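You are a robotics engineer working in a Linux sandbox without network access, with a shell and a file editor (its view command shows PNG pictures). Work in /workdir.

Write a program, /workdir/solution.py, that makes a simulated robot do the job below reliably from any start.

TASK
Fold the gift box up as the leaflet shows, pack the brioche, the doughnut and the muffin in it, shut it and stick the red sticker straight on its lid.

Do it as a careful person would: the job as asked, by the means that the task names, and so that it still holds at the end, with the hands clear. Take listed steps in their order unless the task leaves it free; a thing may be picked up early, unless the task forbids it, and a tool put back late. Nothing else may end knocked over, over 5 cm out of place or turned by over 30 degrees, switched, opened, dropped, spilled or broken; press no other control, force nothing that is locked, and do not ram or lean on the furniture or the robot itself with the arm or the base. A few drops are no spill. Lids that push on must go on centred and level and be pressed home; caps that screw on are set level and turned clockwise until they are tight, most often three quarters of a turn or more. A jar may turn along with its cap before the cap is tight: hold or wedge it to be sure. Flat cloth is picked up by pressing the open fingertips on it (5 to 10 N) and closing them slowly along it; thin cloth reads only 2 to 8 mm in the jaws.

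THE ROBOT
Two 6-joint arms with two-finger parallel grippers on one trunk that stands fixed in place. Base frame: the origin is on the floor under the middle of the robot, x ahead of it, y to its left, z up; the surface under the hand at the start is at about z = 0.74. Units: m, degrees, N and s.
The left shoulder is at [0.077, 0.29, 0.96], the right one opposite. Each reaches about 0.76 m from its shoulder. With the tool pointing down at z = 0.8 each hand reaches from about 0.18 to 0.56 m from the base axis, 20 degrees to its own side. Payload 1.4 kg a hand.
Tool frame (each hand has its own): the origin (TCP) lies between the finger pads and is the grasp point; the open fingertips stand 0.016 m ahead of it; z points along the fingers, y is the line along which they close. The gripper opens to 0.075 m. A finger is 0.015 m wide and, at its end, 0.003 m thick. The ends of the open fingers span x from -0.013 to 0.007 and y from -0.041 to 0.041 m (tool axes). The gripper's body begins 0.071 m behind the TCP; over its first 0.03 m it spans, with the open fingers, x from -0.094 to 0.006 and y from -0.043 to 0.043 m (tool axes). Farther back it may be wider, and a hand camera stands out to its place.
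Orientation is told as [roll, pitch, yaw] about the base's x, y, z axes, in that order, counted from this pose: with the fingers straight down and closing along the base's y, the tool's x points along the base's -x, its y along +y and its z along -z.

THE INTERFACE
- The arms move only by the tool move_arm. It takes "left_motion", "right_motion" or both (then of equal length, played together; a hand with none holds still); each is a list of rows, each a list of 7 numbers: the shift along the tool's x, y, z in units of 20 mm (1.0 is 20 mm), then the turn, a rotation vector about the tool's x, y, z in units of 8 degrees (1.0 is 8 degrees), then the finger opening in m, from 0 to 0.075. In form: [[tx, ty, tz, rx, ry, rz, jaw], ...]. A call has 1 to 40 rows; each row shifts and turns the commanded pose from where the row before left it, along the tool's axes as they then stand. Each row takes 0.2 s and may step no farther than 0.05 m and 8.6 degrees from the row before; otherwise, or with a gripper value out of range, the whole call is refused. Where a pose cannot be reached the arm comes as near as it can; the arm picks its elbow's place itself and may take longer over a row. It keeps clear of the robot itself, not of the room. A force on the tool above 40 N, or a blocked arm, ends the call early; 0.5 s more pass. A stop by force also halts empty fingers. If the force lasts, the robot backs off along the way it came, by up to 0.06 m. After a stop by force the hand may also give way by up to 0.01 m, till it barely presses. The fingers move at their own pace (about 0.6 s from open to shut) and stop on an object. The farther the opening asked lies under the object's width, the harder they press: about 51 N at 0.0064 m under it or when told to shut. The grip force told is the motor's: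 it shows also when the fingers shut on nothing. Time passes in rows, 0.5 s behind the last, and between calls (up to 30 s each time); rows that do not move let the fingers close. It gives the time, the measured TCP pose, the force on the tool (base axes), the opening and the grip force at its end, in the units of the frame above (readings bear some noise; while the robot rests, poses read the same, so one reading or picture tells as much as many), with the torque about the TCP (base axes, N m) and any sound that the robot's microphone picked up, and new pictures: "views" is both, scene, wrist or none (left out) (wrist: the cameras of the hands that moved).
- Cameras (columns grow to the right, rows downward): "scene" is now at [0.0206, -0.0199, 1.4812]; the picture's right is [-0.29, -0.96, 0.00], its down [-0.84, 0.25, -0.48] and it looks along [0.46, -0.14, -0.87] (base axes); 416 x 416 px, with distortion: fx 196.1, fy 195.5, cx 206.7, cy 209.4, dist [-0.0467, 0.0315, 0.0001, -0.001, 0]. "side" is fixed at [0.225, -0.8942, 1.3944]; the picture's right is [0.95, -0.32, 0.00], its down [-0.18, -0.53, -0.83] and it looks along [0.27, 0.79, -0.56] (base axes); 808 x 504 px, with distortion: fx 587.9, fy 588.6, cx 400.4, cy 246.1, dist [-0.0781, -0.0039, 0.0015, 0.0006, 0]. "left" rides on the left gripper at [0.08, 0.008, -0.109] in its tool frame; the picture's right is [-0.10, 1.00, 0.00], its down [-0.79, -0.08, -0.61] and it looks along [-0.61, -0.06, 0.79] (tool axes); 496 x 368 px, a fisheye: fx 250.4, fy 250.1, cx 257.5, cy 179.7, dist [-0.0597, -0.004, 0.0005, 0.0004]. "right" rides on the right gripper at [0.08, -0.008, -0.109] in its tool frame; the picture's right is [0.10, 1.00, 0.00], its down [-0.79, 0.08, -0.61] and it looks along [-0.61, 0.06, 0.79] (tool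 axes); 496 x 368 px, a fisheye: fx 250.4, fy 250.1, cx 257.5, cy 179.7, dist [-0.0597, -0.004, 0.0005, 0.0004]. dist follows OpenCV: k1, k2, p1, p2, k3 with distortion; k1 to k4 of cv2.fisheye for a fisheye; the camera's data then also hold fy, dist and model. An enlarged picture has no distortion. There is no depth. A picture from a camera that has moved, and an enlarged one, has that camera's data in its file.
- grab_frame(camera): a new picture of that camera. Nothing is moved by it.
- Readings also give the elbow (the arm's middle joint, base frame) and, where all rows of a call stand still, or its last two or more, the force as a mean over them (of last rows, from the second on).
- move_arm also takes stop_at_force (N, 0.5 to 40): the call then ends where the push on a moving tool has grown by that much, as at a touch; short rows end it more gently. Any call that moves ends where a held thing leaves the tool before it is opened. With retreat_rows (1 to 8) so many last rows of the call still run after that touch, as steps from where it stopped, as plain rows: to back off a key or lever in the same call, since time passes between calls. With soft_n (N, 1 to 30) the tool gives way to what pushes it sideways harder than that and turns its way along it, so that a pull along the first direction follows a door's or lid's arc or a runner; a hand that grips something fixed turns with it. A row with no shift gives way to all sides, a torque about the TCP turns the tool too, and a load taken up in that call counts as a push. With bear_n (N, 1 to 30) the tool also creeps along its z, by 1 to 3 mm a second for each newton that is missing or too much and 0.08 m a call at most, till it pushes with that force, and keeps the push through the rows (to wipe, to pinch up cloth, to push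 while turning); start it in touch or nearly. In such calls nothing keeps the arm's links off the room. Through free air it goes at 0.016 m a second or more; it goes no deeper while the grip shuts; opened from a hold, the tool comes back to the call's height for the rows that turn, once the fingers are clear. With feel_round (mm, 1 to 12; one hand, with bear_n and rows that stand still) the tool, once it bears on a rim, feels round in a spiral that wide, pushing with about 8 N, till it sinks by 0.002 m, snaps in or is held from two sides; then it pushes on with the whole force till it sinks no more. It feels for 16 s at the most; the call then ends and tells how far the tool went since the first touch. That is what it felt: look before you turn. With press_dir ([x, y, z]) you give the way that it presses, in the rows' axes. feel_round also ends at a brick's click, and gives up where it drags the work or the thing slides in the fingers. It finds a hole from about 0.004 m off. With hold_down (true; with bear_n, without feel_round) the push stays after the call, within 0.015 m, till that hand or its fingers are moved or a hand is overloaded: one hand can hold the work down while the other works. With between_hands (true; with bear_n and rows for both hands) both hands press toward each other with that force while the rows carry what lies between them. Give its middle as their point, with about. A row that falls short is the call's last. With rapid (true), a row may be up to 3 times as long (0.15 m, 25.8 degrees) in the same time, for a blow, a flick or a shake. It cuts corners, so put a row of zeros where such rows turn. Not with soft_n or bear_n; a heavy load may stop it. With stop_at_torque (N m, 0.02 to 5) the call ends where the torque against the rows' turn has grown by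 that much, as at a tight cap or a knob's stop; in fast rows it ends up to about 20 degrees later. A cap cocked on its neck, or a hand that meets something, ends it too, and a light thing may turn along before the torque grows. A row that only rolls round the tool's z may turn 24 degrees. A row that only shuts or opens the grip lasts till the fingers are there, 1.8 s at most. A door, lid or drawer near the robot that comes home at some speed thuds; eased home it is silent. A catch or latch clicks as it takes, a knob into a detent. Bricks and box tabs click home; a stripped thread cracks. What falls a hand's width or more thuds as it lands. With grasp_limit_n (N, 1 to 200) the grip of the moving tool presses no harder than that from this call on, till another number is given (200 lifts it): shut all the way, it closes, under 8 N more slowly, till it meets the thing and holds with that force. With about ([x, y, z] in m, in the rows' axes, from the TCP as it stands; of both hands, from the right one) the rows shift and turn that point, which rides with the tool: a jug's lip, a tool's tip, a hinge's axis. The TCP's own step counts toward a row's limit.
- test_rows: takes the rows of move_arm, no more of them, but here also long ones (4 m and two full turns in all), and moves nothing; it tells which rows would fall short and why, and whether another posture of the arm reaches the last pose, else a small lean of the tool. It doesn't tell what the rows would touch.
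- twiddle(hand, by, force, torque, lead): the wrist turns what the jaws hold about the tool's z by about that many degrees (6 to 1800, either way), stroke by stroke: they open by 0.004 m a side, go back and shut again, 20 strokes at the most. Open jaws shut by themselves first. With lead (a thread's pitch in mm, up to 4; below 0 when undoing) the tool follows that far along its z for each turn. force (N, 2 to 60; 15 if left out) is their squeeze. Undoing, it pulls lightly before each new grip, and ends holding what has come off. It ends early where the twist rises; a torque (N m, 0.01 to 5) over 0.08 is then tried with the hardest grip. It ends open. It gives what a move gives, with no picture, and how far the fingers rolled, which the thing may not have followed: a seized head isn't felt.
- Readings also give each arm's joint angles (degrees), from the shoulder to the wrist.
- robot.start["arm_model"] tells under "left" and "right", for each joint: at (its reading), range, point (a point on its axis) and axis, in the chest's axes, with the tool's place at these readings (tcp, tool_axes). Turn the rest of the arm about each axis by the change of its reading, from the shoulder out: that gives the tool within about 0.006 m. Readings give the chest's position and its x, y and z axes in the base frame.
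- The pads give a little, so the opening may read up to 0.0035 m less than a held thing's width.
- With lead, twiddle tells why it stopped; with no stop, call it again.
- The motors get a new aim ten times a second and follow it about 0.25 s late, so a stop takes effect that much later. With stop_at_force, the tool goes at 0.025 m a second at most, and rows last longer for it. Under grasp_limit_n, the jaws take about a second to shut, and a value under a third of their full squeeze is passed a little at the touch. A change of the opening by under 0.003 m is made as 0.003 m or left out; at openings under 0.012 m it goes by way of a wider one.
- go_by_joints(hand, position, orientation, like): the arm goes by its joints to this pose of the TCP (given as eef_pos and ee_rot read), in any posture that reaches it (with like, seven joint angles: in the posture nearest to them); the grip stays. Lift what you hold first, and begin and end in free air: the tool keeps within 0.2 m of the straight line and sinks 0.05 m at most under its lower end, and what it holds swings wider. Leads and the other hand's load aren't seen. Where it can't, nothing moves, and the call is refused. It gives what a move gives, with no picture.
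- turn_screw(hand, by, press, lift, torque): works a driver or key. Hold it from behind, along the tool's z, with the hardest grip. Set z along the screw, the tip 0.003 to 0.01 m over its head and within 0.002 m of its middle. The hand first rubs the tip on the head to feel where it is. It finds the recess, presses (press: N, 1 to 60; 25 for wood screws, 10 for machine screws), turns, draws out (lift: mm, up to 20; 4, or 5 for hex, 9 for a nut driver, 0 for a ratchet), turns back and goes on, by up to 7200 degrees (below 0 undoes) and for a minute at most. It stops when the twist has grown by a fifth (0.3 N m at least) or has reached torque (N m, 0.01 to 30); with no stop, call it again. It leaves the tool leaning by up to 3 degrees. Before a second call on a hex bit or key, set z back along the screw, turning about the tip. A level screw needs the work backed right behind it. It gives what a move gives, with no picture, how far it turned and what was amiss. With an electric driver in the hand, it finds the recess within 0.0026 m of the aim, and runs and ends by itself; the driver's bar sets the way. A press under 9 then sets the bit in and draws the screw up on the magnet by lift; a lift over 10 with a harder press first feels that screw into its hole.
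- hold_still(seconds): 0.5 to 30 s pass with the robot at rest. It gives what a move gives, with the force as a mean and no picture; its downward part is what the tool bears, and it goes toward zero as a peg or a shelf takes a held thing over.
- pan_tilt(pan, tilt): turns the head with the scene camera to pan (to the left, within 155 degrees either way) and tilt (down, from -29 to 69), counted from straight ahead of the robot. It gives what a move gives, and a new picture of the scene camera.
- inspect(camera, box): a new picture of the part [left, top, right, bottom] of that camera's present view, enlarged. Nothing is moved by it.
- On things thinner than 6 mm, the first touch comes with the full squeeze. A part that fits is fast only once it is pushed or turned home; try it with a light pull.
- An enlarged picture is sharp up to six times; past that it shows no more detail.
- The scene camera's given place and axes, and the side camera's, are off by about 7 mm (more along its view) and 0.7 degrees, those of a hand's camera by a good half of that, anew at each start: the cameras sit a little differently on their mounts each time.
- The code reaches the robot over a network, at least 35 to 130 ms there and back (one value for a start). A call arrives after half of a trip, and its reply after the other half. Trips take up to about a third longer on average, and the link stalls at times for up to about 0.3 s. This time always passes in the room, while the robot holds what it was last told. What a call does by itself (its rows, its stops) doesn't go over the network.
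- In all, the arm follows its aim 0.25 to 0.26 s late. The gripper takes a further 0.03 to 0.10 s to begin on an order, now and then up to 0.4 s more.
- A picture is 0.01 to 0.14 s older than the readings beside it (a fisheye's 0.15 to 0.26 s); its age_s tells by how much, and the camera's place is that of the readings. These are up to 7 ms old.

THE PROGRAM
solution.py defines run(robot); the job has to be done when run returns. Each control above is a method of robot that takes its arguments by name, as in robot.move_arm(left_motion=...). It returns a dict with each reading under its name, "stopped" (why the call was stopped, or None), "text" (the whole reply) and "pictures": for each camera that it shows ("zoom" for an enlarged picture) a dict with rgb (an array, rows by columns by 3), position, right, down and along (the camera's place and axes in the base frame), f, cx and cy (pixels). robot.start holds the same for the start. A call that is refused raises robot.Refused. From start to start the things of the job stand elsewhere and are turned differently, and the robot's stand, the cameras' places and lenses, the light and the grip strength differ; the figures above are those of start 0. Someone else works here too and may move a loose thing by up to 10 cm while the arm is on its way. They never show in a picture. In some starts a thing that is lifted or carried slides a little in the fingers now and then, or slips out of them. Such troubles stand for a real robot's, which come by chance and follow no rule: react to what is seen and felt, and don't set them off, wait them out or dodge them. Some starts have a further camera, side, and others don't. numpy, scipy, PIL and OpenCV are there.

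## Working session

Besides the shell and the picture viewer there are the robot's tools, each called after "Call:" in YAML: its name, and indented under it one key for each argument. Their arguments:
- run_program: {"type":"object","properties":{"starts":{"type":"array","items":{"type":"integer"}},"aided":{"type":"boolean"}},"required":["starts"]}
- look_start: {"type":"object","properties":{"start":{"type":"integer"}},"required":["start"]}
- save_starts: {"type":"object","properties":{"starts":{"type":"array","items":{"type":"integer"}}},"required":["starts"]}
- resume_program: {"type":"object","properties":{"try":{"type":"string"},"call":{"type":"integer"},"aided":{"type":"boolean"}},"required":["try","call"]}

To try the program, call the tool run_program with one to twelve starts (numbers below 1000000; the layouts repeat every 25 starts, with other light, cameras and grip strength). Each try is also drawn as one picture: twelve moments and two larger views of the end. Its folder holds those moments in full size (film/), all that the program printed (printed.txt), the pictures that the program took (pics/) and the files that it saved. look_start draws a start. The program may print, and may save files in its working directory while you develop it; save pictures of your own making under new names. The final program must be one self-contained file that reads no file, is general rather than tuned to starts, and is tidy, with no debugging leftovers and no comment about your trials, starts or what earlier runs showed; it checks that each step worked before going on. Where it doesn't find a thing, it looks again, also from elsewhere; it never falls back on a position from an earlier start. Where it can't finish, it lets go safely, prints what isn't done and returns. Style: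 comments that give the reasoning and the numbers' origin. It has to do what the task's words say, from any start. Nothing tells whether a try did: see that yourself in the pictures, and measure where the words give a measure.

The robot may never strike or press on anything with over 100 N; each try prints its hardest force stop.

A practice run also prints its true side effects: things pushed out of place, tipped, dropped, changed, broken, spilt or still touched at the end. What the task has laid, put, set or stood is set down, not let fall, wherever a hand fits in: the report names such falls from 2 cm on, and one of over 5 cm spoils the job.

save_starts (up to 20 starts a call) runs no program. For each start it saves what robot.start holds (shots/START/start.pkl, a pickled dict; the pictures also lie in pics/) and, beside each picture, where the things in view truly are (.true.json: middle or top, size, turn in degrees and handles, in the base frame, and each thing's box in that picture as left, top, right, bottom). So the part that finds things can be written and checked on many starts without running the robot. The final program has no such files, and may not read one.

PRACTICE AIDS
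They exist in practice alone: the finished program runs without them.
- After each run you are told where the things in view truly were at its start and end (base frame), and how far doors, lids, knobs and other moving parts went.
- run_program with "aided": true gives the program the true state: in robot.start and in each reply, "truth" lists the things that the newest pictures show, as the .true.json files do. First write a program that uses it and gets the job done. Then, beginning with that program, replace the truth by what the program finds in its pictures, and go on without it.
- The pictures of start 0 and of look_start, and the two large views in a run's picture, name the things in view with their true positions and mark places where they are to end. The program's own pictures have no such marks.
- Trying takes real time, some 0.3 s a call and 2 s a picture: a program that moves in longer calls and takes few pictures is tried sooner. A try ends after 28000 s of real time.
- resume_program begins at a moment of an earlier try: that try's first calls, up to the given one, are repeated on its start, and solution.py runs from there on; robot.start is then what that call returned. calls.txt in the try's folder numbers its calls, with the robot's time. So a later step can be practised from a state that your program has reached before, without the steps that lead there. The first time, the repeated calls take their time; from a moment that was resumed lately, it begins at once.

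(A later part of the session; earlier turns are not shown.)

View /workdir/dev/m.png

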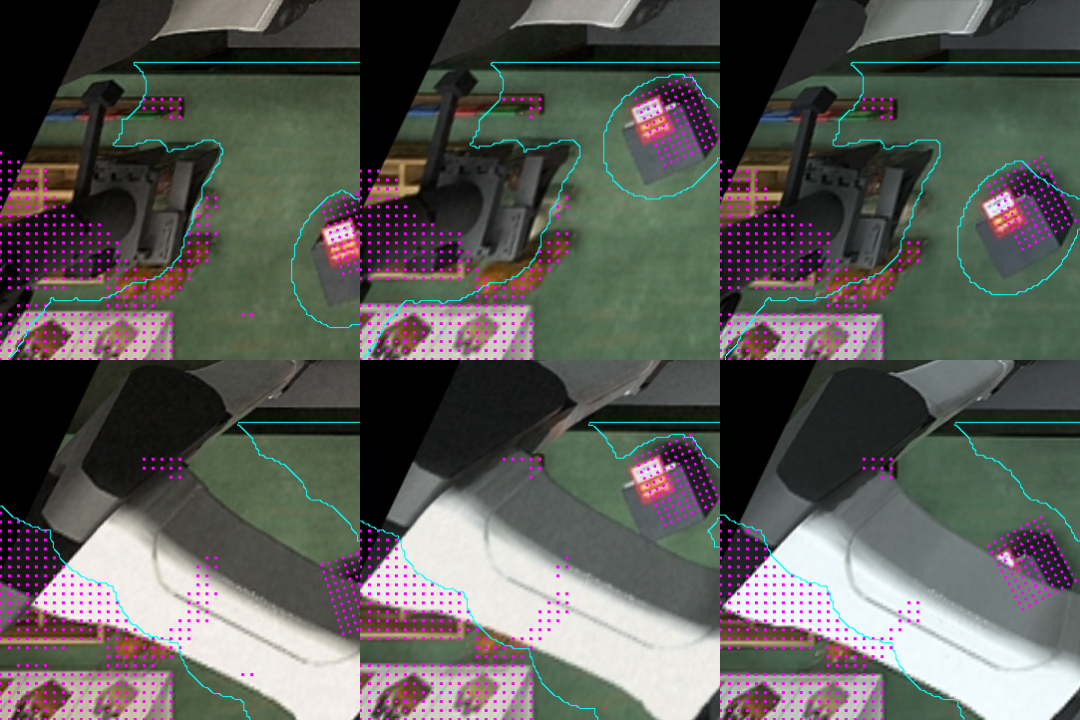

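```bash
cd /workdir && wc -l src/* && cat src/a_geometry.py src/c_hand.py
```

```text
   281 src/a_geometry.py
   387 src/b_vision.py
   237 src/c_hand.py
    76 src/c_station.py
   308 src/c_work.py
   194 src/d_move.py
   266 src/e_walls.py
   173 src/f_sides.py
   201 src/g_lid.py
   131 src/h_sticker.py
    29 src/i_job.py
  2283 total
import re
from contextlib import suppress
from itertools import product
from operator import itemgetter

import cv2
import numpy as np
from scipy.optimize import least_squares
from scipy.spatial import cKDTree
from scipy.spatial.transform import Rotation

TABLE = 0.74
# The plate under the robot's shoulders, which the robot keeps its hands off.
PLATE_FRONT, PLATE_BOTTOM, PLATE_TOP = 0.167, 0.78, 0.862
U, V, W = np.eye(3)


class Trouble(Exception):
    """A step did not go as it should; the caller looks again and retries, or gives up."""


# ---------------------------------------------------------------- geometry

def vec(*values):
    return np.array(values, float)


def unit(v):
    v = np.asarray(v, float)
    return v / np.linalg.norm(v, axis=-1, keepdims=True)


def sin(degrees):
    return np.sin(np.radians(degrees))


def cos(degrees):
    return np.cos(np.radians(degrees))


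def turn(rotvec):
    return Rotation.from_rotvec(rotvec).as_matrix()


def rotvec(R):
    return Rotation.from_matrix(R).as_rotvec()


def rot(axis, degrees):
    return turn(unit(axis) * np.radians(degrees))


def heading(R):
    return np.degrees(np.arctan2(R[1, 0], R[0, 0]))


def wrap(degrees):
    return (degrees + 180) % 360 - 180


def tool(body, jaws):
    """Tool axes for a hand whose body lies in one direction and whose jaws close along another."""
    z = -unit(body)
    y = unit(jaws - z * np.dot(jaws, z))
    return np.stack([np.cross(y, z), y, z], 1)


# ---------------------------------------------------------------- the arms

# Lengths and ranges are those of robot.start["arm_model"]; side is +1 for left, -1 for right.
UPPER_ARM, FOREARM, WRIST, ELBOW_KINK = 0.264, 0.2522, 0.074, 13.76
TCP_FROM_WRIST = vec(0.044, 0, 0.1663)
# The elbow counts as at its end 10 degrees before the arm is straight.
JOINT_RANGE = np.array([[-148, 173], [-88, 118], [24, 175], [-88, 88], [2, 178], [-118, 118]])
# N m per radian: the torque that is read, over the lag of each joint behind its command.
JOINT_STIFFNESS = vec(80, 80, 80, 10, 10, 10)


def joints(side, p, R):
    """Joint angles for TCP poses. Where they are too far away, the elbow lacks a degree for each mm."""
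    x, y, z = R[..., 0], R[..., 1], R[..., 2]
    at = p - R @ TCP_FROM_WRIST - vec(0.06, 0.3 * side, 0.96)
    swing = np.arctan2(at[..., 1], at[..., 0])
    c, s = np.cos(swing), np.sin(swing)
    dip = np.arctan2(-z[..., 2], z[..., 0] * c + z[..., 1] * s)
    out = np.hypot(at[..., 0], at[..., 1]) - 0.02 - WRIST * np.cos(dip)
    up = at[..., 2] + WRIST * np.sin(dip)
    d = np.clip(np.hypot(out, up), 0.02, UPPER_ARM + FOREARM - 1e-9)
    lift = np.arccos((UPPER_ARM**2 + d**2 - FOREARM**2) / (2 * UPPER_ARM * d))
    bend = np.arccos((d**2 - UPPER_ARM**2 - FOREARM**2) / (2 * UPPER_ARM * FOREARM))
    sideways = np.arcsin(np.clip(z[..., 1] * c - z[..., 0] * s, -1, 1))
    shoulder = np.arctan2(out, up) - lift
    elbow = bend + np.radians(ELBOW_KINK - 1000 * (np.hypot(out, up) - d))
    axis = np.stack([np.sin(dip) * c, np.sin(dip) * s, np.cos(dip)], -1)
    roll = np.arctan2(np.sum(axis * y, -1), -np.sum(axis * x, -1))
    return np.degrees(np.stack([-side * swing, shoulder, elbow, dip - shoulder - elbow + np.pi / 2,
                                np.pi / 2 + side * sideways, -side * roll], -1))


def forward(side, q):
    """TCP positions, tool axes, and the places of elbow and wrist joints, for joint angles."""
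    q1, q2, q3, q4, q5, q6 = np.moveaxis(np.asarray(q, float)[..., None], -2, 0)
    out = cos(q1) * U - side * sin(q1) * V
    across = np.cross(W, out)
    elbow = vec(0.06, 0.3 * side, 0.96) + (0.02 + UPPER_ARM * sin(q2)) * out + UPPER_ARM * cos(q2) * W
    slope, dip = q2 + q3 - ELBOW_KINK, q2 + q3 + q4 - 90
    knuckle = elbow + FOREARM * (sin(slope) * out + cos(slope) * W)
    ahead = cos(dip) * out - sin(dip) * W
    wrist = knuckle + WRIST * ahead
    z = sin(q5) * ahead - side * cos(q5) * across
    back = -sin(dip) * out - cos(dip) * W
    x = cos(q6) * back - side * sin(q6) * np.cross(z, back)
    R = np.stack([x, np.cross(z, x), z], -1)
    return wrist + R @ TCP_FROM_WRIST, R, (elbow, knuckle, wrist, back)


def jacobian(side, q):
    """Shift and turn of the TCP for a radian of each joint."""
    p, R, _ = forward(side, q[..., None, :] + np.vstack([np.zeros(6), np.degrees(1e-5) * np.eye(6)]))
    spin = np.cross(R[..., :1, :, :], R[..., 1:, :, :], axis=-2).sum(-1) / 2
    return np.swapaxes(np.concatenate([p[..., 1:, :] - p[..., :1, :], spin], -1), -1, -2) / 1e-5


def wind_up(side, q, wrench):
    """How many degrees the command has to lead the soft joints for the hand to exert a wrench."""
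    return np.degrees(np.einsum("...ij,...i->...j", jacobian(side, q), wrench) / JOINT_STIFFNESS)


def joint_margin(q):
    return np.minimum(q - JOINT_RANGE[:, 0], JOINT_RANGE[:, 1] - q).min(-1)


def within_range(side, q, p, R):
    """The posture q, or where the joints do not go so far, one that keeps the place and gives up some of the turn."""
    def miss(trial):
        place, axes, _ = forward(side, trial)
        return np.r_[(place - p) * 1000, rotvec(axes @ R.T) * 20]

    low, high = JOINT_RANGE[:, 0] + [1, 1, -4, 1, 1, 1], JOINT_RANGE[:, 1] - 1
    inside = np.clip(q, low, high)
    return q if (inside == q).all() else least_squares(miss, inside, bounds=(low - 0.01, high + 0.01), max_nfev=15).x


def hand_balls(jaw):
    """Balls (x, y, z, radius in the tool's axes) that cover fingers, body, motor and camera."""
    finger = [(1, 2, 11, 5), (-3, 3, 0, 8), (-8, 4, -16, 12), (-8, 6, -40, 14), (-34, 6, -36, 14),
              (-58, 8, -48, 14), (-82, 8, -56, 14), (-8, 8, -62, 14)]
    balls = [(x, k * (jaw * 500 + y), z, r) for x, y, z, r in finger for k in (-1, 1)]
    balls += [(x, y, -86, 19) for x in (-10, -44, -78) for y in (-27, 0, 27)]
    balls += [(-44, 0, z, 34) for z in (-115, -140, -166)]
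    balls += [(20, 0, -124, 14), (50, 0, -123, 12), (90, 0, -120, 22)]
    return np.array(balls) / 1000


def arm_balls(side, q, jaw):
    """Centres and radii of balls that cover the hand and the arm from the elbow on."""
    p, R, (elbow, knuckle, wrist, back) = forward(side, q)
    hand = hand_balls(jaw)
    centres = p[..., None, :] + np.einsum("...ij,nj->...ni", R, hand[:, :3])
    # The fifth joint's motor stands 95 mm out from the wrist.
    links = [wrist - 0.032 * back, wrist - 0.066 * back, knuckle + (wrist - knuckle) / 2]
    links += [knuckle + (elbow - knuckle) * k for k in np.linspace(0, 1, 6)]
    return np.concatenate([centres, np.stack(links, -2)], -2), np.r_[hand[:, 3], 0.036, 0.036, [0.04] * 7]


# The robot keeps its arms apart as if the forearms were this much thicker, from the wrist to the elbow.
PADDING = np.r_[[0] * 34, 0.005, 0.025, [0.04] * 4]
HAND_BALLS = len(hand_balls(0))


def arms_apart(balls, others):
    """The gaps between each ball of one arm and each of the other."""
    (centres, radii), (other_centres, other_radii) = balls, others
    distances = np.linalg.norm(centres[..., :, None, :] - other_centres[..., None, :, :], axis=-1)
    return distances - (radii + PADDING)[:, None] - (other_radii + PADDING)


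def off_plate(side, q, jaw):
    """The gap between the arm and the robot's plate, and the way from the plate across that gap."""
    centres, radii = arm_balls(side, q, jaw)
    way = centres - np.clip(centres, (-1, -0.435, PLATE_BOTTOM), (PLATE_FRONT, 0.435, PLATE_TOP))
    # The robot refuses to come nearer than 5 mm.
    gap = np.linalg.norm(way, axis=-1) - radii - 0.005
    return gap.min(-1), np.take_along_axis(way, gap.argmin(-1)[..., None, None], -2)[..., 0, :]


# ---------------------------------------------------------------- the blank

def blank_panels():
    """Each panel's parent, hinge and outline, in mm on the flat blank: u runs from the middle of
    the base towards the lid, v to the left. The outlines were measured in enlarged pictures.
    Base and back wall both turn about the back crease, as either may be the one on the table."""
    def whole(half):
        return half + [(u, -v) for u, v in half[::-1]]

    panels = {
        "base": (None, (0, 52), whole([(-52, 115.7), (52, 115.7)])),
        "front": ("base", (0, -52), whole([(-52, 113.9), (-108.2, 113.9), (-108.2, 10.8),
                                           (-102.8, 9.5), (-99, 5.6), (-97.3, 0.5)])),
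        "back": (None, (0, 52), whole([(52, 113.9), (107.8, 113.9)])),
        "lid": ("back", (0, 107.8), whole([(107.8, 108), (209.3, 108)])),
        "tuck": ("lid", (0, 209.3), whole([(209.3, 103.6), (239.2, 103.6), (245.8, 102.1),
                                           (253.3, 97.5), (258.4, 89.8), (260.2, 81)]))}
    ear = [(54.5, 113.5), (54.5, 158.7), (58, 162), (91, 162), (105, 137), (106.5, 113.5)]
    wing = [(110.3, 107.7), (111.3, 116.3), (114.5, 123.3), (120, 131), (130.5, 141),
            (140.2, 148.2), (153.5, 155.8), (187.8, 155.8), (205.3, 107.7)]
    for side, s in SIDE_NAME.items():
        for name, parent, hinge, outline in (
                ("front_ear", "front", 113.5, [(-u, v) for u, v in ear]),
                ("back_ear", "back", 113.5, ear),
                ("outer", "base", 115.7, [(-53, 115.7), (-53, 171.8), (53, 171.8), (53, 115.7)]),
                ("top", "outer" + s, 171.8, [(-50, 171.8), (-49.8, 176.4), (49.8, 176.4), (50, 171.8)]),
                ("inner", "top" + s, 176.4, [(-49.8, 176.4), (-47, 231.8), (47, 231.8), (49.8, 176.4)]),
                ("wing", "lid", 107.7, wing)):
            panels[name + s] = (parent, (1, side * hinge), [(u, side * v) for u, v in outline])
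    return panels


SIDE_NAME = {1: "_left", -1: "_right"}
PANELS = blank_panels()
HINGES = list(PANELS)


def panel_mask(outline):
    """The panel on a grid of half millimetres, 275 mm each way from the middle of the base."""
    mask = np.zeros((1100, 1100), np.uint8)
    cv2.fillPoly(mask, [np.round((np.array(outline)[:, ::-1] + 275) * 2).astype(np.int32)], 1)
    return mask.astype(bool)


MASKS = {name: panel_mask(outline) for name, (_, _, outline) in PANELS.items()}
SURFACE = {name: (np.argwhere(mask[::12, ::12, None]) * 6 - vec(275, 275, 0)) / 1000
           for name, mask in MASKS.items()}


def panel_frames(angles):
    """For each panel, the turn and shift that take it from the flat blank to the folded box."""
    frames = {}
    for name in HINGES:
        parent, (axis, at), _ = PANELS[name]
        angle = angles.get(name, 0) * np.sign(at)
        R = np.eye(3)
        R[axis, axis] = R[2, 2] = cos(angle)
        R[2, axis], R[axis, 2] = sin(angle), -sin(angle)
        pivot = np.eye(3)[axis] * at / 1000
        parent_R, parent_t = frames.get(parent, (np.eye(3), 0.00075 * W))
        frames[name] = (parent_R @ R, parent_t + parent_R @ (pivot - R @ pivot))
    return frames


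class Box:
    """Where the box stands (R, p) and how far each hinge is folded."""

    def __init__(self, R, p, angles=()):
        self.R, self.p = R, p
        self.angles = {**dict.fromkeys(HINGES, 0.0), **dict(angles)}

    def world(self, mm):
        return self.p + np.asarray(mm) @ self.R.T / 1000

    def local(self, p):
        return (p - self.p) @ self.R * 1000

    def on(self, panel, u, v, lift=0, **angles):
        """Where a point of the flat blank is now, in mm in the box's axes."""
        R, t = panel_frames({**self.angles, **angles})[panel]
        return R @ vec(u, v, lift) + t * 1000

    def folded(self, angles):
        """The box with other angles. The rest of a side flap is taken to be as it stays with that outer
        wall: flat, curled up and sprung half open, or locked."""
        angles = dict(angles)
        for s in SIDE_NAME.values():
            if (outer := angles.get("outer" + s)) is not None:
                angles["top" + s], angles["inner" + s] = (90, 90) if outer > 76 else (48, 62) if outer > 35 else (0, 0)
        return Box(self.R, self.p, {**self.angles, **angles})

    def surface(self):
        frames = panel_frames(self.angles)
        points = np.vstack([SURFACE[name] @ R.T + t for name, (R, t) in frames.items()])
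        return self.world(points * 1000)


# ---------------------------------------------------------------- moving a hand

class Aim:
    """A true pose of the TCP, the opening, and the force and torque that the hand is to exert."""

    def __init__(self, p, R, jaw, wrench=np.zeros(6)):
        self.p, self.R, self.jaw, self.wrench = p, R, jaw, wrench

    def moved(self, shift):
        return Aim(self.p + shift, self.R, self.jaw)

    def backed(self, distance):
        return self.moved(-distance * self.R[:, 2])

    def pushing(self, force):
        return Aim(self.p, self.R, self.jaw, np.r_[force, 0, 0, 0])

    def carried(self, box, moved_box):
        """The same hold on a box that has moved."""
        R = moved_box.R @ box.R.T
        return Aim(moved_box.p + R @ (self.p - box.p), R @ self.R, self.jaw)

    def opened(self, jaw):
        return Aim(self.p, self.R, jaw, self.wrench)


def fingertip(jaw, finger):
    """The end of the +y or -y finger's inner face (0: midway), in the tool's axes."""
    return vec(0.001, finger * jaw / 2, 0.016)


def aim(box, tip, R, jaw, finger=0, push=(0, 0, 0), at=None):
    """The aim that puts a fingertip at tip and pushes there (or at another point). Places and the
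    opening are in mm, the push in N, all in the box's axes."""
    R, force = box.R @ R, box.R @ np.asarray(push, float)
    p = box.world(tip) - R @ fingertip(jaw / 1000, finger)
    lever = box.world(tip if at is None else at) - p
    return Aim(p, R, jaw / 1000, np.r_[force, np.cross(lever, force)])


def between(p0, R0, p1, R1, step, degrees):
    """Evenly spaced poses from the first (left out) to the second."""
    swing = rotvec(R0.T @ R1)
    count = int(max(np.linalg.norm(p1 - p0) / step, np.degrees(np.linalg.norm(swing)) / degrees)) + 1
    return [(p0 + (p1 - p0) * k, R0 @ turn(swing * k)) for k in np.arange(1, count + 1) / count]


class Hand:
    """One arm. It makes up for the soft joints and for the gap between reading and truth."""

    def __init__(self, job, side):
        self.job, self.side = job, side
        self.name = SIDE_NAME[side][1:]
        self.command = self.reading()
        self.jaw = float(np.clip(self.width(), 0, 0.075))
        self.limit = 200
        self.lag = np.zeros(6)
        # What the camera has shown of the reading's error: six joint offsets, then a shift and turn.
        self.error = np.zeros(12)
        self.doubt = np.diag(np.r_[[0.02] * 3, [0.03] * 3, [0.01] * 3, [0.012] * 3]**2)
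        self.mount, self.calibrated = (np.eye(3), np.zeros(3)), False
        # Whether it holds the box, and if it carries a pastry or the sticker, how it took that.
        self.holding, self.laden = False, None
        self.goal = Aim(*self.pose(), self.jaw)

    def value(self, key):
        return self.job.state[f"{self.name}_{key}"]

    def reading(self):
        R = Rotation.from_euler("xyz", self.value("ee_rot"), degrees=True).as_matrix()
        return vec(*self.value("eef_pos")), R @ np.diag([-1, 1, -1])

    def q(self):
        return np.delete(self.value("joint angles"), 2)

    def width(self):
        return self.value("gripper_width")

    def force(self):
        return vec(*self.value("contact_force"))

    def error_map(self, q):
        return np.hstack([jacobian(self.side, q), np.eye(6)])

    def pose(self):
        p, R = self.reading()
        twist = self.error_map(self.q()) @ self.error
        return p + twist[:3], turn(twist[3:]) @ R

    def tip(self, finger=0):
        """Where a fingertip is, in mm in the box's axes."""
        p, R = self.pose()
        return self.job.box.local(p + R @ fingertip(self.width(), finger))

    def readings(self, p, R):
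        """The joint readings at which the tool is truly at these poses."""
        twist = jacobian(self.side, joints(self.side, p, R)) @ self.error[:6] + self.error[6:]
        return joints(self.side, p - twist[..., :3], turn(-twist[..., 3:]) @ R)

    def joints_for(self, p, R):
        q = self.readings(p, R)
        if joint_margin(q) < -18:
            raise Trouble(f"the {self.name} hand cannot reach")
        twist = self.error_map(q) @ self.error
        return within_range(self.side, q, p - twist[:3], turn(-twist[3:]) @ R)

    def ease(self, p, R, jaw, room, wrench=None):
        """The margin, in degrees, with which the hand takes poses. A millimetre of room counts as a
        degree, and the joints' ends count as 4 degrees farther, as so much of a turn is not missed."""
        q = joints(self.side, p, R)
        margin = joint_margin(q)
        near = margin > -15
        if near.any():
            read = self.readings(p[near], R[near])
            gap = np.minimum(room.clearance(self.side, q[near], jaw), off_plate(self.side, read, jaw)[0])
            if wrench is not None:
                # A command that would meet the plate is refused, even if the hand never gets there.
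                gap = np.minimum(gap, off_plate(self.side, read + wind_up(self.side, read, wrench[near]), jaw)[0] + 0.008)
            margin[near] = np.minimum(joint_margin(read) + 4, gap * 1000)
        return margin

    def ease_of(self, goals, room):
        p, R = np.array([goal.p for goal in goals]), np.array([goal.R for goal in goals])
        return self.ease(p, R, max(goal.jaw for goal in goals), room)

    def allowed(self, q):
        """The pose for a posture, held back from the joints' ends and from the plate."""
        q = np.clip(q, JOINT_RANGE[:, 0] + [1, 1, -6, 1, 1, 1], JOINT_RANGE[:, 1] - 1)
        p, R, _ = forward(self.side, q)
        gap, way = off_plate(self.side, q, max(self.jaw, self.width()))
        return p + np.clip(0.001 - gap, 0, 0.015) * unit(way + 1e-9 * U), R

    def rows_to(self, goal, step, degrees):
        """The rows from the present command to a goal, in a straight line as far as the joints allow."""
        q, poses = self.joints_for(goal.p, goal.R), [self.command]
        for pose in between(*self.command, *self.allowed(q + wind_up(self.side, q, goal.wrench) + self.lag), step, degrees):
            poses += between(*poses[-1], *self.allowed(joints(self.side, *pose)), 0.049, 8.5)
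        openings = np.linspace(self.jaw, goal.jaw, len(poses))[1:]
        self.command, self.jaw, self.goal = poses[-1], goal.jaw, goal
        return [[*(p1 - p) @ R / 0.02, *np.degrees(rotvec(R.T @ R1)) / 8, opening]
                for (p, R), (p1, R1), opening in zip(poses, poses[1:], openings)]

    def move(self, *goals, **manner):
        self.job.move({self: goals}, **manner)

    def restart(self):
        """After a call that ended early, the next rows count from where the hand is."""
        self.command, self.lag = self.reading(), np.zeros(6)
        self.goal = Aim(*self.pose(), self.jaw)

    def grip(self, jaw, limit=200):
        """Moves the fingers alone and waits for them; the opening is in mm."""
        goal, self.limit, self.jaw = self.goal.opened(jaw / 1000), limit, jaw / 1000
        if self.job.send({self: [[0] * 6 + [self.jaw]]}) is not None:
            self.move(goal)
        self.goal = goal
        return self.width() * 1000

    def catch_up(self, held=(), most=1.5):
        """Adds to the coming commands what friction or a load keeps the joints from doing, up to
        so many degrees. What lies along a held direction is left alone. Returns the miss."""
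        p = self.pose()[0]
        miss = self.goal.p - p
        for direction in held:
            miss = miss - direction * (direction @ miss)
        self.lag = np.clip(self.lag + self.joints_for(p + miss, self.goal.R) - self.q(), -most, most)
        return np.linalg.norm(miss)

    def settle(self, held=(), most=1.5, tolerance=0.0015, rounds=3):
        for _ in range(rounds):
            if self.catch_up(held, most) < tolerance:
                break
            self.move(self.goal)

    def travel(self, goal):
        """Goes by the joints to a goal in free air, by a detour where something is in the way."""
        self.lag = np.zeros(6)
        start, end = joints(self.side, *self.pose()), joints(self.side, goal.p, goal.R)
        if joint_margin(end) < -18:
            raise Trouble(f"the {self.name} hand cannot reach")
        room, jaw = self.job.room(self), max(self.jaw, goal.jaw)

        def path(*stops):
            legs = []
            for a, b in zip(stops, stops[1:]):
                legs.append(np.linspace(a, b, int(np.abs(b - a).max() / 4) + 2)[1:])
            return np.vstack(legs)

        def risk(q):
            # Whatever is nearer than 25 mm counts, the more the nearer.
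            gap = np.minimum(room.clearance(self.side, q, jaw, TABLE), off_plate(self.side, q, jaw)[0])
            return np.sum(np.maximum(0.025 - gap, 0)**2) * 1e4 + 30 * np.sum(gap < 0.002)

        def vias(q):
            p, R, _ = forward(self.side, q)
            shifts = [vec(x, self.side * y, z) for x in (0, -0.07) for y in (0, 0.08) for z in (0, 0.05, 0.11)]
            postures = [joints(self.side, p + shift, R) for shift in (*shifts, -0.04 * R[:, 2], -0.08 * R[:, 2])]
            return [posture for posture in postures if joint_margin(posture) > -5]

        best = path(start, end)
        cost = risk(best) + 0.05 * len(best)
        if risk(best) > 0.3:
            for a, b in product(vias(start), vias(end)):
                detour = path(start, a, b, end)
                if 0.05 * len(detour) < cost and (total := risk(detour) + 0.05 * len(detour)) < cost:
                    best, cost = detour, total
        # Rows are thinned out to the longest that the robot takes, with some reserve.
        goals, last = [], self.pose()
        for p, R in zip(*forward(self.side, best)[:2]):
            if np.linalg.norm(p - last[0]) > 0.025 or np.linalg.norm(rotvec(last[1].T @ R)) > 0.07:
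                goals.append(Aim(p, R, goal.jaw))
                last = p, R
        self.move(*goals, goal, step=0.048, degrees=8.4)
        # Rows are steps, so one that was lost would spoil all later moves; in free air that shows.
        p, R = self.reading()
        if np.linalg.norm(p - self.command[0]) > 0.02 or np.linalg.norm(rotvec(R.T @ self.command[1])) > 0.09:
            self.job.note(f"HEAL {(p - self.command[0]) * 1000} {np.degrees(rotvec(R.T @ self.command[1]))}")
            self.restart()
            self.move(goal)


class Room:
    """What a hand must keep clear of: points on things, and the balls of the other arm."""

    def __init__(self, points, balls=None):
        self.tree, self.balls = cKDTree(points), balls

    def clearance(self, side, q, jaw, floor=0):
        centres, radii = arm_balls(side, q, jaw)
        gap = np.minimum(self.tree.query(centres, distance_upper_bound=0.08)[0], centres[..., 2] - floor)
        gap = gap - radii
        if self.balls is not None:
            # The robot refuses to bring its arms within some 15 mm of each other.
            gap = np.minimum(gap, arms_apart((centres, radii), self.balls).min(-1) - 0.015)
        return gap.min(-1)
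```

```bash
cd /workdir && cat src/c_station.py src/c_work.py
```

```text
# ---------------------------------------------------------------- where on the table to work

ORIGIN = Box(np.eye(3), vec(0, 0, TABLE))


def footprint(shape):
    """Some points of a box that stands at the origin, in m from there."""
    Rs, ts = placed_frames(shape)
    edges = np.einsum("nij,nj->ni", Rs[OWNER], EDGE_AT) + ts[OWNER]
    return np.vstack([edges[::5], shape.surface()[::23]]) - ORIGIN.p


def find_station(box, shape, aims, hands, things, edge):
    """The place for the box, not far from where it is, at which the hands reach all the aims with
    ease, its shape is clear of things, and the table is under it. Shape and aims are those for a
    box at the origin; an aim is a side, its hand's goal, and perhaps where the other hand is
    meanwhile. Returns the place and its cost."""
    x, y, angle = np.mgrid[0.27:0.53:0.012, -0.2:0.201:0.02, -75:76:7.5].reshape(3, -1)
    R = np.concatenate([turn(np.outer(np.radians(angle), W)), box.R[None]])
    p = np.vstack([np.c_[x, y, x * 0 + TABLE], box.p])
    # While the front wall lies flat, a fingertip stands on the table before it.
    front = -0.12 if max(abs(shape.angles[name]) for name in ("front", "back", "base")) < 20 else -0.06
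    corners = p[:, None] + np.einsum("nij,kj->nki", R, [(u, k * v, 0) for u, v in ((-0.06, 0.1), (front, 0.04)) for k in (1, -1)])
    overhang = np.maximum(edge - corners[..., 0].min(1), 0)
    margin, room = np.where(overhang < 0.05, 18.0, -99), Room(things)
    for side, goal, *_ in aims:
        good = margin > -8
        wrench = np.hstack([R[good] @ goal.wrench[:3], R[good] @ goal.wrench[3:]]) if goal.wrench.any() else None
        ease = hands[side].ease(p[good] + R[good] @ (goal.p - ORIGIN.p), R[good] @ goal.R, goal.jaw, room, wrench)
        margin[good] = np.minimum(margin[good], ease)
    R, p, margin, overhang = (a[margin > -8] for a in (R, p, margin, overhang))
    if not len(p):
        return box, np.inf
    points = p[:, None] + np.einsum("nij,kj->nki", R, footprint(shape))
    gap = cKDTree(things[:, :2]).query(points[..., :2], distance_upper_bound=0.03)[0].min(1)
    way = np.linalg.norm(p - box.p, axis=1) + 0.15 * np.linalg.norm(rotvec(R @ box.R.T), axis=1)
    cost = (18 - margin)**2 / 20 + (np.maximum(0.03 - gap, 0) * 1000)**2 / 30 + overhang * 400 + way * 15 + 4 * (way > 1e-6)
    R, p, cost = (a[np.argsort(cost)[:400]] for a in (R, p, cost))

    def arm(side, goal):
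        return arm_balls(side, joints(side, p + R @ (goal.p - ORIGIN.p), R @ goal.R), goal.jaw)

    apart = np.full(len(p), 0.025)
    for side, goal, beside in (entry for entry in aims if len(entry) == 3):
        gaps = arms_apart(arm(side, goal), arm(-side, beside))
        # The gap between the hands themselves is the same at every place.
        gaps[:, :HAND_BALLS, :HAND_BALLS] = 1
        apart = np.minimum(apart, gaps.min((1, 2)))
    cost += (25 - 1000 * apart)**2 / 25
    best = np.argmin(cost)
    return Box(R[best], p[best], box.angles), cost[best]


def same_place(a, b):
    return np.allclose(a.p, b.p) and np.allclose(a.R, b.R)


def route(box, target, shape, things):
    """Places from the box to the target. It turns about its middle, on a bow that keeps it clear of things."""
    points = footprint(shape)
    middle = points.mean(0) * (1, 1, 0)
    start = box.p + box.R @ middle, box.R
    p, R = (np.array(column) for column in zip(start, *between(*start, target.p + target.R @ middle, target.R, 0.014, 4)))
    p = p - R @ middle
    swept, bow = p[:, None] + np.einsum("nij,kj->nki", R, points), np.sin(np.linspace(0, np.pi, len(p)))[:, None]
    tree = cKDTree(things[:, :2])

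    def cost(offset):
        gap = tree.query((swept + (bow * offset)[:, None])[..., :2], distance_upper_bound=0.02)[0].min(1)
        return np.sum(np.maximum(0.02 - gap, 0)**2) * 1e4 + 30 * np.linalg.norm(offset)

    steps = np.arange(-0.06, 0.061, 0.02)
    offset = min((vec(x, y, 0) for x in steps for y in steps), key=cost)
    return [Box(axes, place, box.angles) for axes, place in zip(R, p + bow * offset)]


# ---------------------------------------------------------------- the robot as a whole

class Worker:
    """Moves the hands, looks, and keeps what is known of the table."""

    def __init__(self, robot):
        self.robot, self.state = robot, robot.start
        self.hands = {side: Hand(self, side) for side in (1, -1)}
        self.clicks = self.jolts = 0
        self.head_mount = np.eye(3), np.zeros(3)
        self.wide = self.box = self.sticker = self.edge = self.left_edge = None
        self.fixed = np.zeros((0, 3))
        # The places of the pastries that stand on the table, and the v of those in the box.
        self.pastries, self.packed = {}, {}

    def call(self, name, **arguments):
        try:
            reply = getattr(self.robot, name)(**arguments)
        except self.robot.Refused as why:
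            raise Trouble(f"the robot refused {name}: {why}") from None
        if "left_eef_pos" in reply:
            self.state = reply
        self.clicks += "".join(re.findall(r"heard: (.*)", reply["text"])).count("click")
        return reply

    def wait(self, seconds):
        self.call("hold_still", seconds=seconds)

    def move(self, goals, step=0.03, degrees=7.5, grip=None):
        """Takes one hand or both through their goals, in step. grip limits the squeeze."""
        before = {hand: (hand.command, hand.jaw, hand.goal) for hand in goals}
        rows, ends = {hand: [] for hand in goals}, []
        try:
            for stage in zip(*goals.values()):
                for hand, goal in zip(goals, stage):
                    rows[hand] += hand.rows_to(goal, step, degrees)
                ends.append(max(map(len, rows.values())))
                for hand in goals:
                    rows[hand] += [[0] * 6 + [hand.jaw]] * (ends[-1] - len(rows[hand]))
        except Trouble:
            for hand in goals:
                hand.command, hand.jaw, hand.goal = before[hand]
            raise
        for hand in goals:
            hand.limit = grip or hand.limit
        for start in range(0, ends[-1], 40):
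            row = self.send({hand: rows[hand][start:start + 40] for hand in goals})
            if row is not None:
                stage = np.searchsorted(ends, start + row, "right")
                # A goal that the robot keeps falling just short of is as good as reached.
                if self.jolts > 2 and all(np.linalg.norm(hand.pose()[0] - path[stage].p) < 0.02 for hand, path in goals.items()):
                    stage, self.jolts = stage + 1, 1
                if stage < len(ends):
                    self.move({hand: path[stage:] for hand, path in goals.items()}, step, degrees)
                return

    def send(self, rows):
        """Plays rows. Returns the row from which they have to be played again, if any."""
        motions = {hand.name + "_motion": np.array(part).tolist() for hand, part in rows.items()}
        reply = self.call("move_arm", grasp_limit_n=max(hand.limit for hand in rows), **motions)
        why = reply["stopped"] or "".join(re.findall(r".*out of reach.*", reply["text"]))
        if not why:
            self.jolts = 0
            return None
        row = int((re.findall(r"row (\d+)", why) or [1])[0]) - 1
        for hand, part in rows.items():
            hand.jaw = part[row][6]
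            hand.restart()
        # A panel that slides between the fingers, a jolt to the holding hand, or a small shortfall do no harm.
        self.jolts += 1
        short = [(float(m), float(degrees)) for m, degrees in re.findall(r"short by ([\d.]+) m and ([\d.]+) deg", why)]
        harmless = "left the tool" in why or not any(f"{hand.name} hand" in why for hand in rows)
        harmless |= bool(short) and all(m < 0.02 and degrees < 10 for m, degrees in short)
        # A stop takes the push off a hand that stood still, too.
        idle = {hand: hand.goal for hand in self.hands.values() if hand not in rows and reply["stopped"]}
        for hand in idle:
            hand.restart()
        if self.jolts > 6 or not harmless:
            raise Trouble(f"an arm stopped: {why}")
        for hand, goal in idle.items():
            hand.move(goal)
        return row

    def obstacles(self):
        ring = [(0.03 * cos(angle), 0.03 * sin(angle), z) for angle in range(0, 360, 45) for z in (-0.015, 0.015)]
        return np.vstack([self.fixed, *(place + ring for place in self.pastries.values())])

    def room(self, hand):
        other = self.hands[-hand.side]
        points = self.obstacles() if self.box is None else np.vstack([self.box.surface(), self.obstacles()])
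        return Room(points, arm_balls(other.side, other.q(), other.jaw))

    def park(self, hand, y=0.42):
        """Takes a hand out of the other's way, and out of the head camera's."""
        goal = Aim(vec(0.28, y * hand.side, 0.98), tool(W - 0.3 * U, V), hand.jaw)
        if np.linalg.norm(hand.goal.p - goal.p) > 0.02:
            hand.travel(goal)

    def release(self):
        """Stops pushing, lets go, and takes both hands clear. Whatever of this fails, the rest is still tried."""
        low = [hand for hand in self.hands.values() if hand.pose()[0][2] < 0.94]
        steps = (lambda hand: hand.move(Aim(*hand.pose(), hand.jaw)),
                 lambda hand: hand.laden or hand.grip(min(75, hand.width() * 1000 + 22)),
                 lambda hand: hand.move(hand.goal.backed(0.03), step=0.01),
                 lambda hand: hand.move(hand.goal.moved(vec(0, 0.01 * hand.side, 0.03)), step=0.015))
        for hand in self.hands.values():
            hand.lag, hand.holding = np.zeros(6), False
        for step, hand in (*product(steps, low), *product([self.park] * 2, self.hands.values())):
            self.jolts = 0
            with suppress(Trouble):
                step(hand)

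    def balls(self):
        """Both arms as balls, to tell what they hide."""
        arms = [arm_balls(side, joints(side, *hand.pose()), hand.width()) for side, hand in self.hands.items()]
        return np.vstack([centres for centres, _ in arms]), np.hstack([radii for _, radii in arms])

    def tool_view(self, hand, crop=None):
        """A picture of the hand's camera, in the tool's axes."""
        if crop is None:
            view = View(self.call("grab_frame", camera=hand.name)["pictures"][hand.name])
        else:
            view = View(self.call("inspect", camera=hand.name, box=[int(n) for n in crop])["pictures"]["zoom"])
        p, R = hand.reading()
        return view.move(R.T, -R.T @ p)

    def hand_view(self, hand):
        p, R = hand.pose()
        return self.tool_view(hand).move(*hand.mount).move(R, p)

    def head_view(self, centre, half):
        """An enlarged picture of the head camera, which shows so many m round a place."""
        size = np.clip(half * self.wide.focal[0] / np.linalg.norm(centre - self.wide.p), 35, 200)
        middle = np.clip(self.wide.project(centre), size, len(self.wide.rgb) - 1 - size)
        crop = [int(n) for n in (*middle - size, *middle + size)]
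        return View(self.call("inspect", camera="scene", box=crop)["pictures"]["zoom"]).move(*self.head_mount)

    def calibrate(self, hand):
        """Finds from the open fingertips, dark over the bright card, how the camera sits on the hand."""
        # The corner of each fingertip that stands out in the picture, in the tool's axes.
        tips = np.array([(0.0055, k * (hand.width() / 2 + 0.0015), 0.016) for k in (-1, 1)])
        column, row = self.tool_view(hand).project(tips.mean(0))
        view = self.tool_view(hand, (column - 100, row - 74, column + 100, row + 74))
        grey = cv2.GaussianBlur(view.rgb.max(2).astype(np.float32), (0, 0), 0.8)
        size, found = int(0.016 * view.focal[0] / 0.15), []
        for column, row in np.round(view.project(tips)).astype(int):
            left, top = max(0, column - size), max(0, row - size)
            patch = grey[top:row + int(1.5 * size), left:column + size]
            bright, dark = np.percentile(patch[:size // 3], 30), np.percentile(patch[-size // 2:], 15)
            finger = (patch < min((bright + dark) / 2, 1.5 * dark + 15)).astype(np.uint8)
            count, labels, stats, _ = cv2.connectedComponentsWithStats(finger)
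            if count < 2:
                return
            rows, columns = np.nonzero(labels == 1 + np.argmax(stats[1:, 4]))
            found.append((left + columns[rows < rows.min() + size / 14].mean(), top + rows.min() - 0.5))
        rays, gap = view.rays(found), tips[1] - tips[0]
        normal = unit(np.cross(*rays))
        seen_gap = unit(gap - normal * (gap @ normal)) * np.linalg.norm(gap)
        depth = np.linalg.lstsq(np.c_[-rays[0], rays[1]], seen_gap, rcond=None)[0][0]
        R = turn(np.cross(unit(seen_gap), unit(gap)))
        place = tips[0] - R @ (depth * rays[0])
        self.note(f"mount {hand.name} {(place - view.p) * 1000} {np.degrees(rotvec(R))}")
        if np.linalg.norm(place - view.p) < 0.018:
            hand.mount, hand.calibrated = (R, place - R @ view.p), True

    def calibrate_hands(self):
        """Calibrates each hand's camera that still needs it, if the hand reaches over the flat blank."""
        for side, hand in self.hands.items():
            goals = []
            for u, v, yaw in product((10, 50, 90), (-25, 0, 25), np.arange(-60, 31, 15) * side):
                R = rot(W, yaw) @ tool(W - 0.2 * U, V)
                # The camera looks past the fingertips at a spot that lies this far beyond them.
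                goals.append(Aim(self.box.world((u, v, 90)) - rot(W, yaw) @ vec(0.07, 0, 0), R, 0.075))
            margins = hand.ease_of(goals, Room(self.obstacles()))
            if not hand.calibrated and margins.max() > 8:
                self.park(self.hands[-side])
                hand.travel(goals[np.argmax(margins)])
                self.calibrate(hand)
                self.look(hand)

    def look(self, hand, **ranges):
        """Corrects where the hand is thought to be, and some hinges, by a picture of the box."""
        view, H = self.hand_view(hand), hand.error_map(hand.q())
        # Friction leaves the arm somewhere else after each move, and the light box is easily nudged.
        doubt = hand.doubt + np.diag(np.r_[[0] * 6, [0.004] * 3, [0.01] * 3]**2)
        before = H @ doubt @ H.T
        box, twist, after, share = match_box(view, self.box, self.balls(), hand.pose()[0], before, ranges)
        self.note_look(hand, view, box, twist, after, share, ranges)
        if share < 0.4 or np.linalg.norm(twist[:3]) > 2.5 * np.sqrt(np.trace(before[:3, :3])):
            # Either the box has been moved, which the head camera will show, or the hand is farther off than thought.
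            hand.doubt = doubt
            raise Trouble(f"the {hand.name} camera does not find the box in its place")
        gain = doubt @ H.T @ np.linalg.inv(before)
        hand.error = hand.error - gain @ twist
        hand.doubt = doubt - gain @ (before - after[:6, :6]) @ gain.T
        self.box.angles.update({name: box.angles[name] for name in ranges})

    def approach(self, hand, goal, short=0.03, **ranges):
        """Travels to just short of the goal, and checks there where the hand truly is."""
        hand.travel(goal.backed(short))
        self.look(hand, **ranges)

    def glance(self, margin=0.05, search=False, **ranges):
        """Finds the box, and some hinges, with the head camera. Tells whether that worked."""
        surface = self.box.surface()
        centre = (surface.min(0) + surface.max(0)) / 2
        view, balls = self.head_view(centre, np.abs(surface - centre).max() + margin), self.balls()
        guesses = [self.box]
        if search:
            changes = [{}] + [{name: angle} for name, span in ranges.items() for angle in np.linspace(*span, 4)]
            guesses = search_box(view, list(map(self.box.folded, changes)), balls, range(-70, 71, 5), 0.18)[:4]
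        doubt = np.diag(vec(0.012, 0.012, 0.001, 0.004, 0.004, 0.06)**2)
        for guess in guesses:
            box, _, after, share = match_box(view, guess, balls, guess.p, doubt, ranges)
            self.note_survey(view, box, after, share, ranges)
            if share > 0.65 and (np.sqrt(np.diag(after)[[0, 1, 5]]) < (0.0012, 0.0012, 0.008)).all():
                angles = self.box.folded({name: box.angles[name] for name in ranges}).angles
                # The fit may have the box a little above or below the table, along the line of sight.
                place = view.p + (box.p - view.p) * (TABLE - view.p[2]) / (box.p[2] - view.p[2])
                self.box = Box(rot(W, heading(box.R)), place, angles)
                return True
        return False

    def survey(self, **ranges):
        """Glances at the box; if need be, again with the free hands out of the way, and then all round."""
        if self.glance(**ranges):
            return
        for hand in self.hands.values():
            if not hand.holding:
                self.park(hand)
        if not self.glance(0.1, **ranges) and not self.glance(0.15, True, **ranges):
            raise Trouble("the head camera does not find the box")

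    def find_blank(self):
        """The first sight of the blank. As it lies flat on the table, it also shows how the camera sits."""
        self.head_mount, balls = (np.eye(3), np.zeros(3)), self.balls()
        middle = Box(np.eye(3), vec(0.4, 0, TABLE))
        box = search_box(self.head_view(middle.p, 0.55), [middle], balls, range(-180, 180, 6), 0.3)[0]
        view = self.head_view(box.world((50, 0, 0)), 0.3)
        box, _, _, share = match_box(view, box, balls, view.p, np.diag(vec(0.02, 0.02, 0.009, 0.01, 0.01, 0.08)**2), {})
        if share < 0.6:
            raise Trouble("the head camera does not find the blank")
        R = turn(np.cross(box.R[:, 2], W))
        place = view.p + R @ (box.p - view.p)
        self.head_mount = R, view.p - R @ view.p + (TABLE - place[2]) * W
        self.box = Box(rot(W, heading(R @ box.R)), vec(*place[:2], TABLE))

    def find_pastries(self):
        for hand in self.hands.values():
            if not hand.holding:
                self.park(hand)
        known, self.pastries, self.packed = self.pastries, {}, {}
        centre, balls = vec(self.edge + 0.2, self.left_edge - 0.3, TABLE + 0.024), self.balls()

        def possible(points):
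            return (points[:, 0] > self.edge) & (points[:, 1] < self.left_edge) & ~hidden(self.wide.p, points, balls)

        for half in (0.33, 0.55):
            view = self.head_view(centre, half)
            for name in PASTRIES.keys() - self.pastries.keys() - self.packed.keys():
                place, score = find_pastry(view, name, centre, half, possible)
                u, v, _ = self.box.local(place)
                self.note_pastry(view, name, place, score)
                if score > 0.4 and self.box.angles["back"] > 60 and abs(u) < 50 and abs(v) < 110:
                    self.packed[name] = v
                elif score > 0.4:
                    self.pastries[name] = place
                elif name in known and hidden(self.wide.p, known[name], (balls[0], balls[1] + 0.015)):
                    self.pastries[name] = known[name]
            if len(self.pastries) + len(self.packed) == len(PASTRIES):
                return

    def find_sticker(self):
        """The sticker lies level on its feeder, 75 mm above the table. The right arm may hide it."""
        centre = vec(0.4, -0.38, TABLE + 0.075)
        self.park(self.hands[1])
        for y in (0.42, 0.05, 0.56):
            self.park(self.hands[-1], y)
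            frame = search_sticker(self.head_view(centre, 0.25), centre, 0.3)
            if frame is not None:
                frame, share = fit_sticker(self.head_view(frame.p, 0.1), frame, self.balls(), (0.005, 0.005, 0.002), (1, 1, 4))
                if share > 0.7 and not hidden(self.wide.p, frame.world(sticker_outline()[0]), self.balls()).any():
                    self.sticker = Box(rot(W, heading(frame.R)), frame.p)
                    return
        raise Trouble("the head camera does not find the sticker")

    def get_bearings(self):
        self.wide = View(self.call("pan_tilt", pan=0, tilt=64)["pictures"]["scene"])
        for hand in self.hands.values():
            self.park(hand)
        self.find_blank()
        whole = lambda: (self.head_view(vec(0.48, -0.05, TABLE), 0.9), self.balls())
        sights = [whole()]
        self.edge, self.left_edge, leaflets = map_table(sights[0][0])
        self.fixed = leaflets
        self.find_pastries()
        if len(self.pastries) < len(PASTRIES):
            raise Trouble("the head camera does not find all the pastries")
        self.find_sticker()
        self.park(self.hands[-1], 0.05)
        sights.append(whole())
        # The feeder reaches 110 mm beyond the sticker.
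        feeder = self.sticker.world(np.mgrid[-35:111:14.5, -60:61:15, -75:1:25].reshape(3, -1).T)
        self.fixed = np.vstack([leaflets, feeder, map_clutter(sights, self.sticker, self.edge)])
        self.note_map(sights)
        self.calibrate_hands()
```

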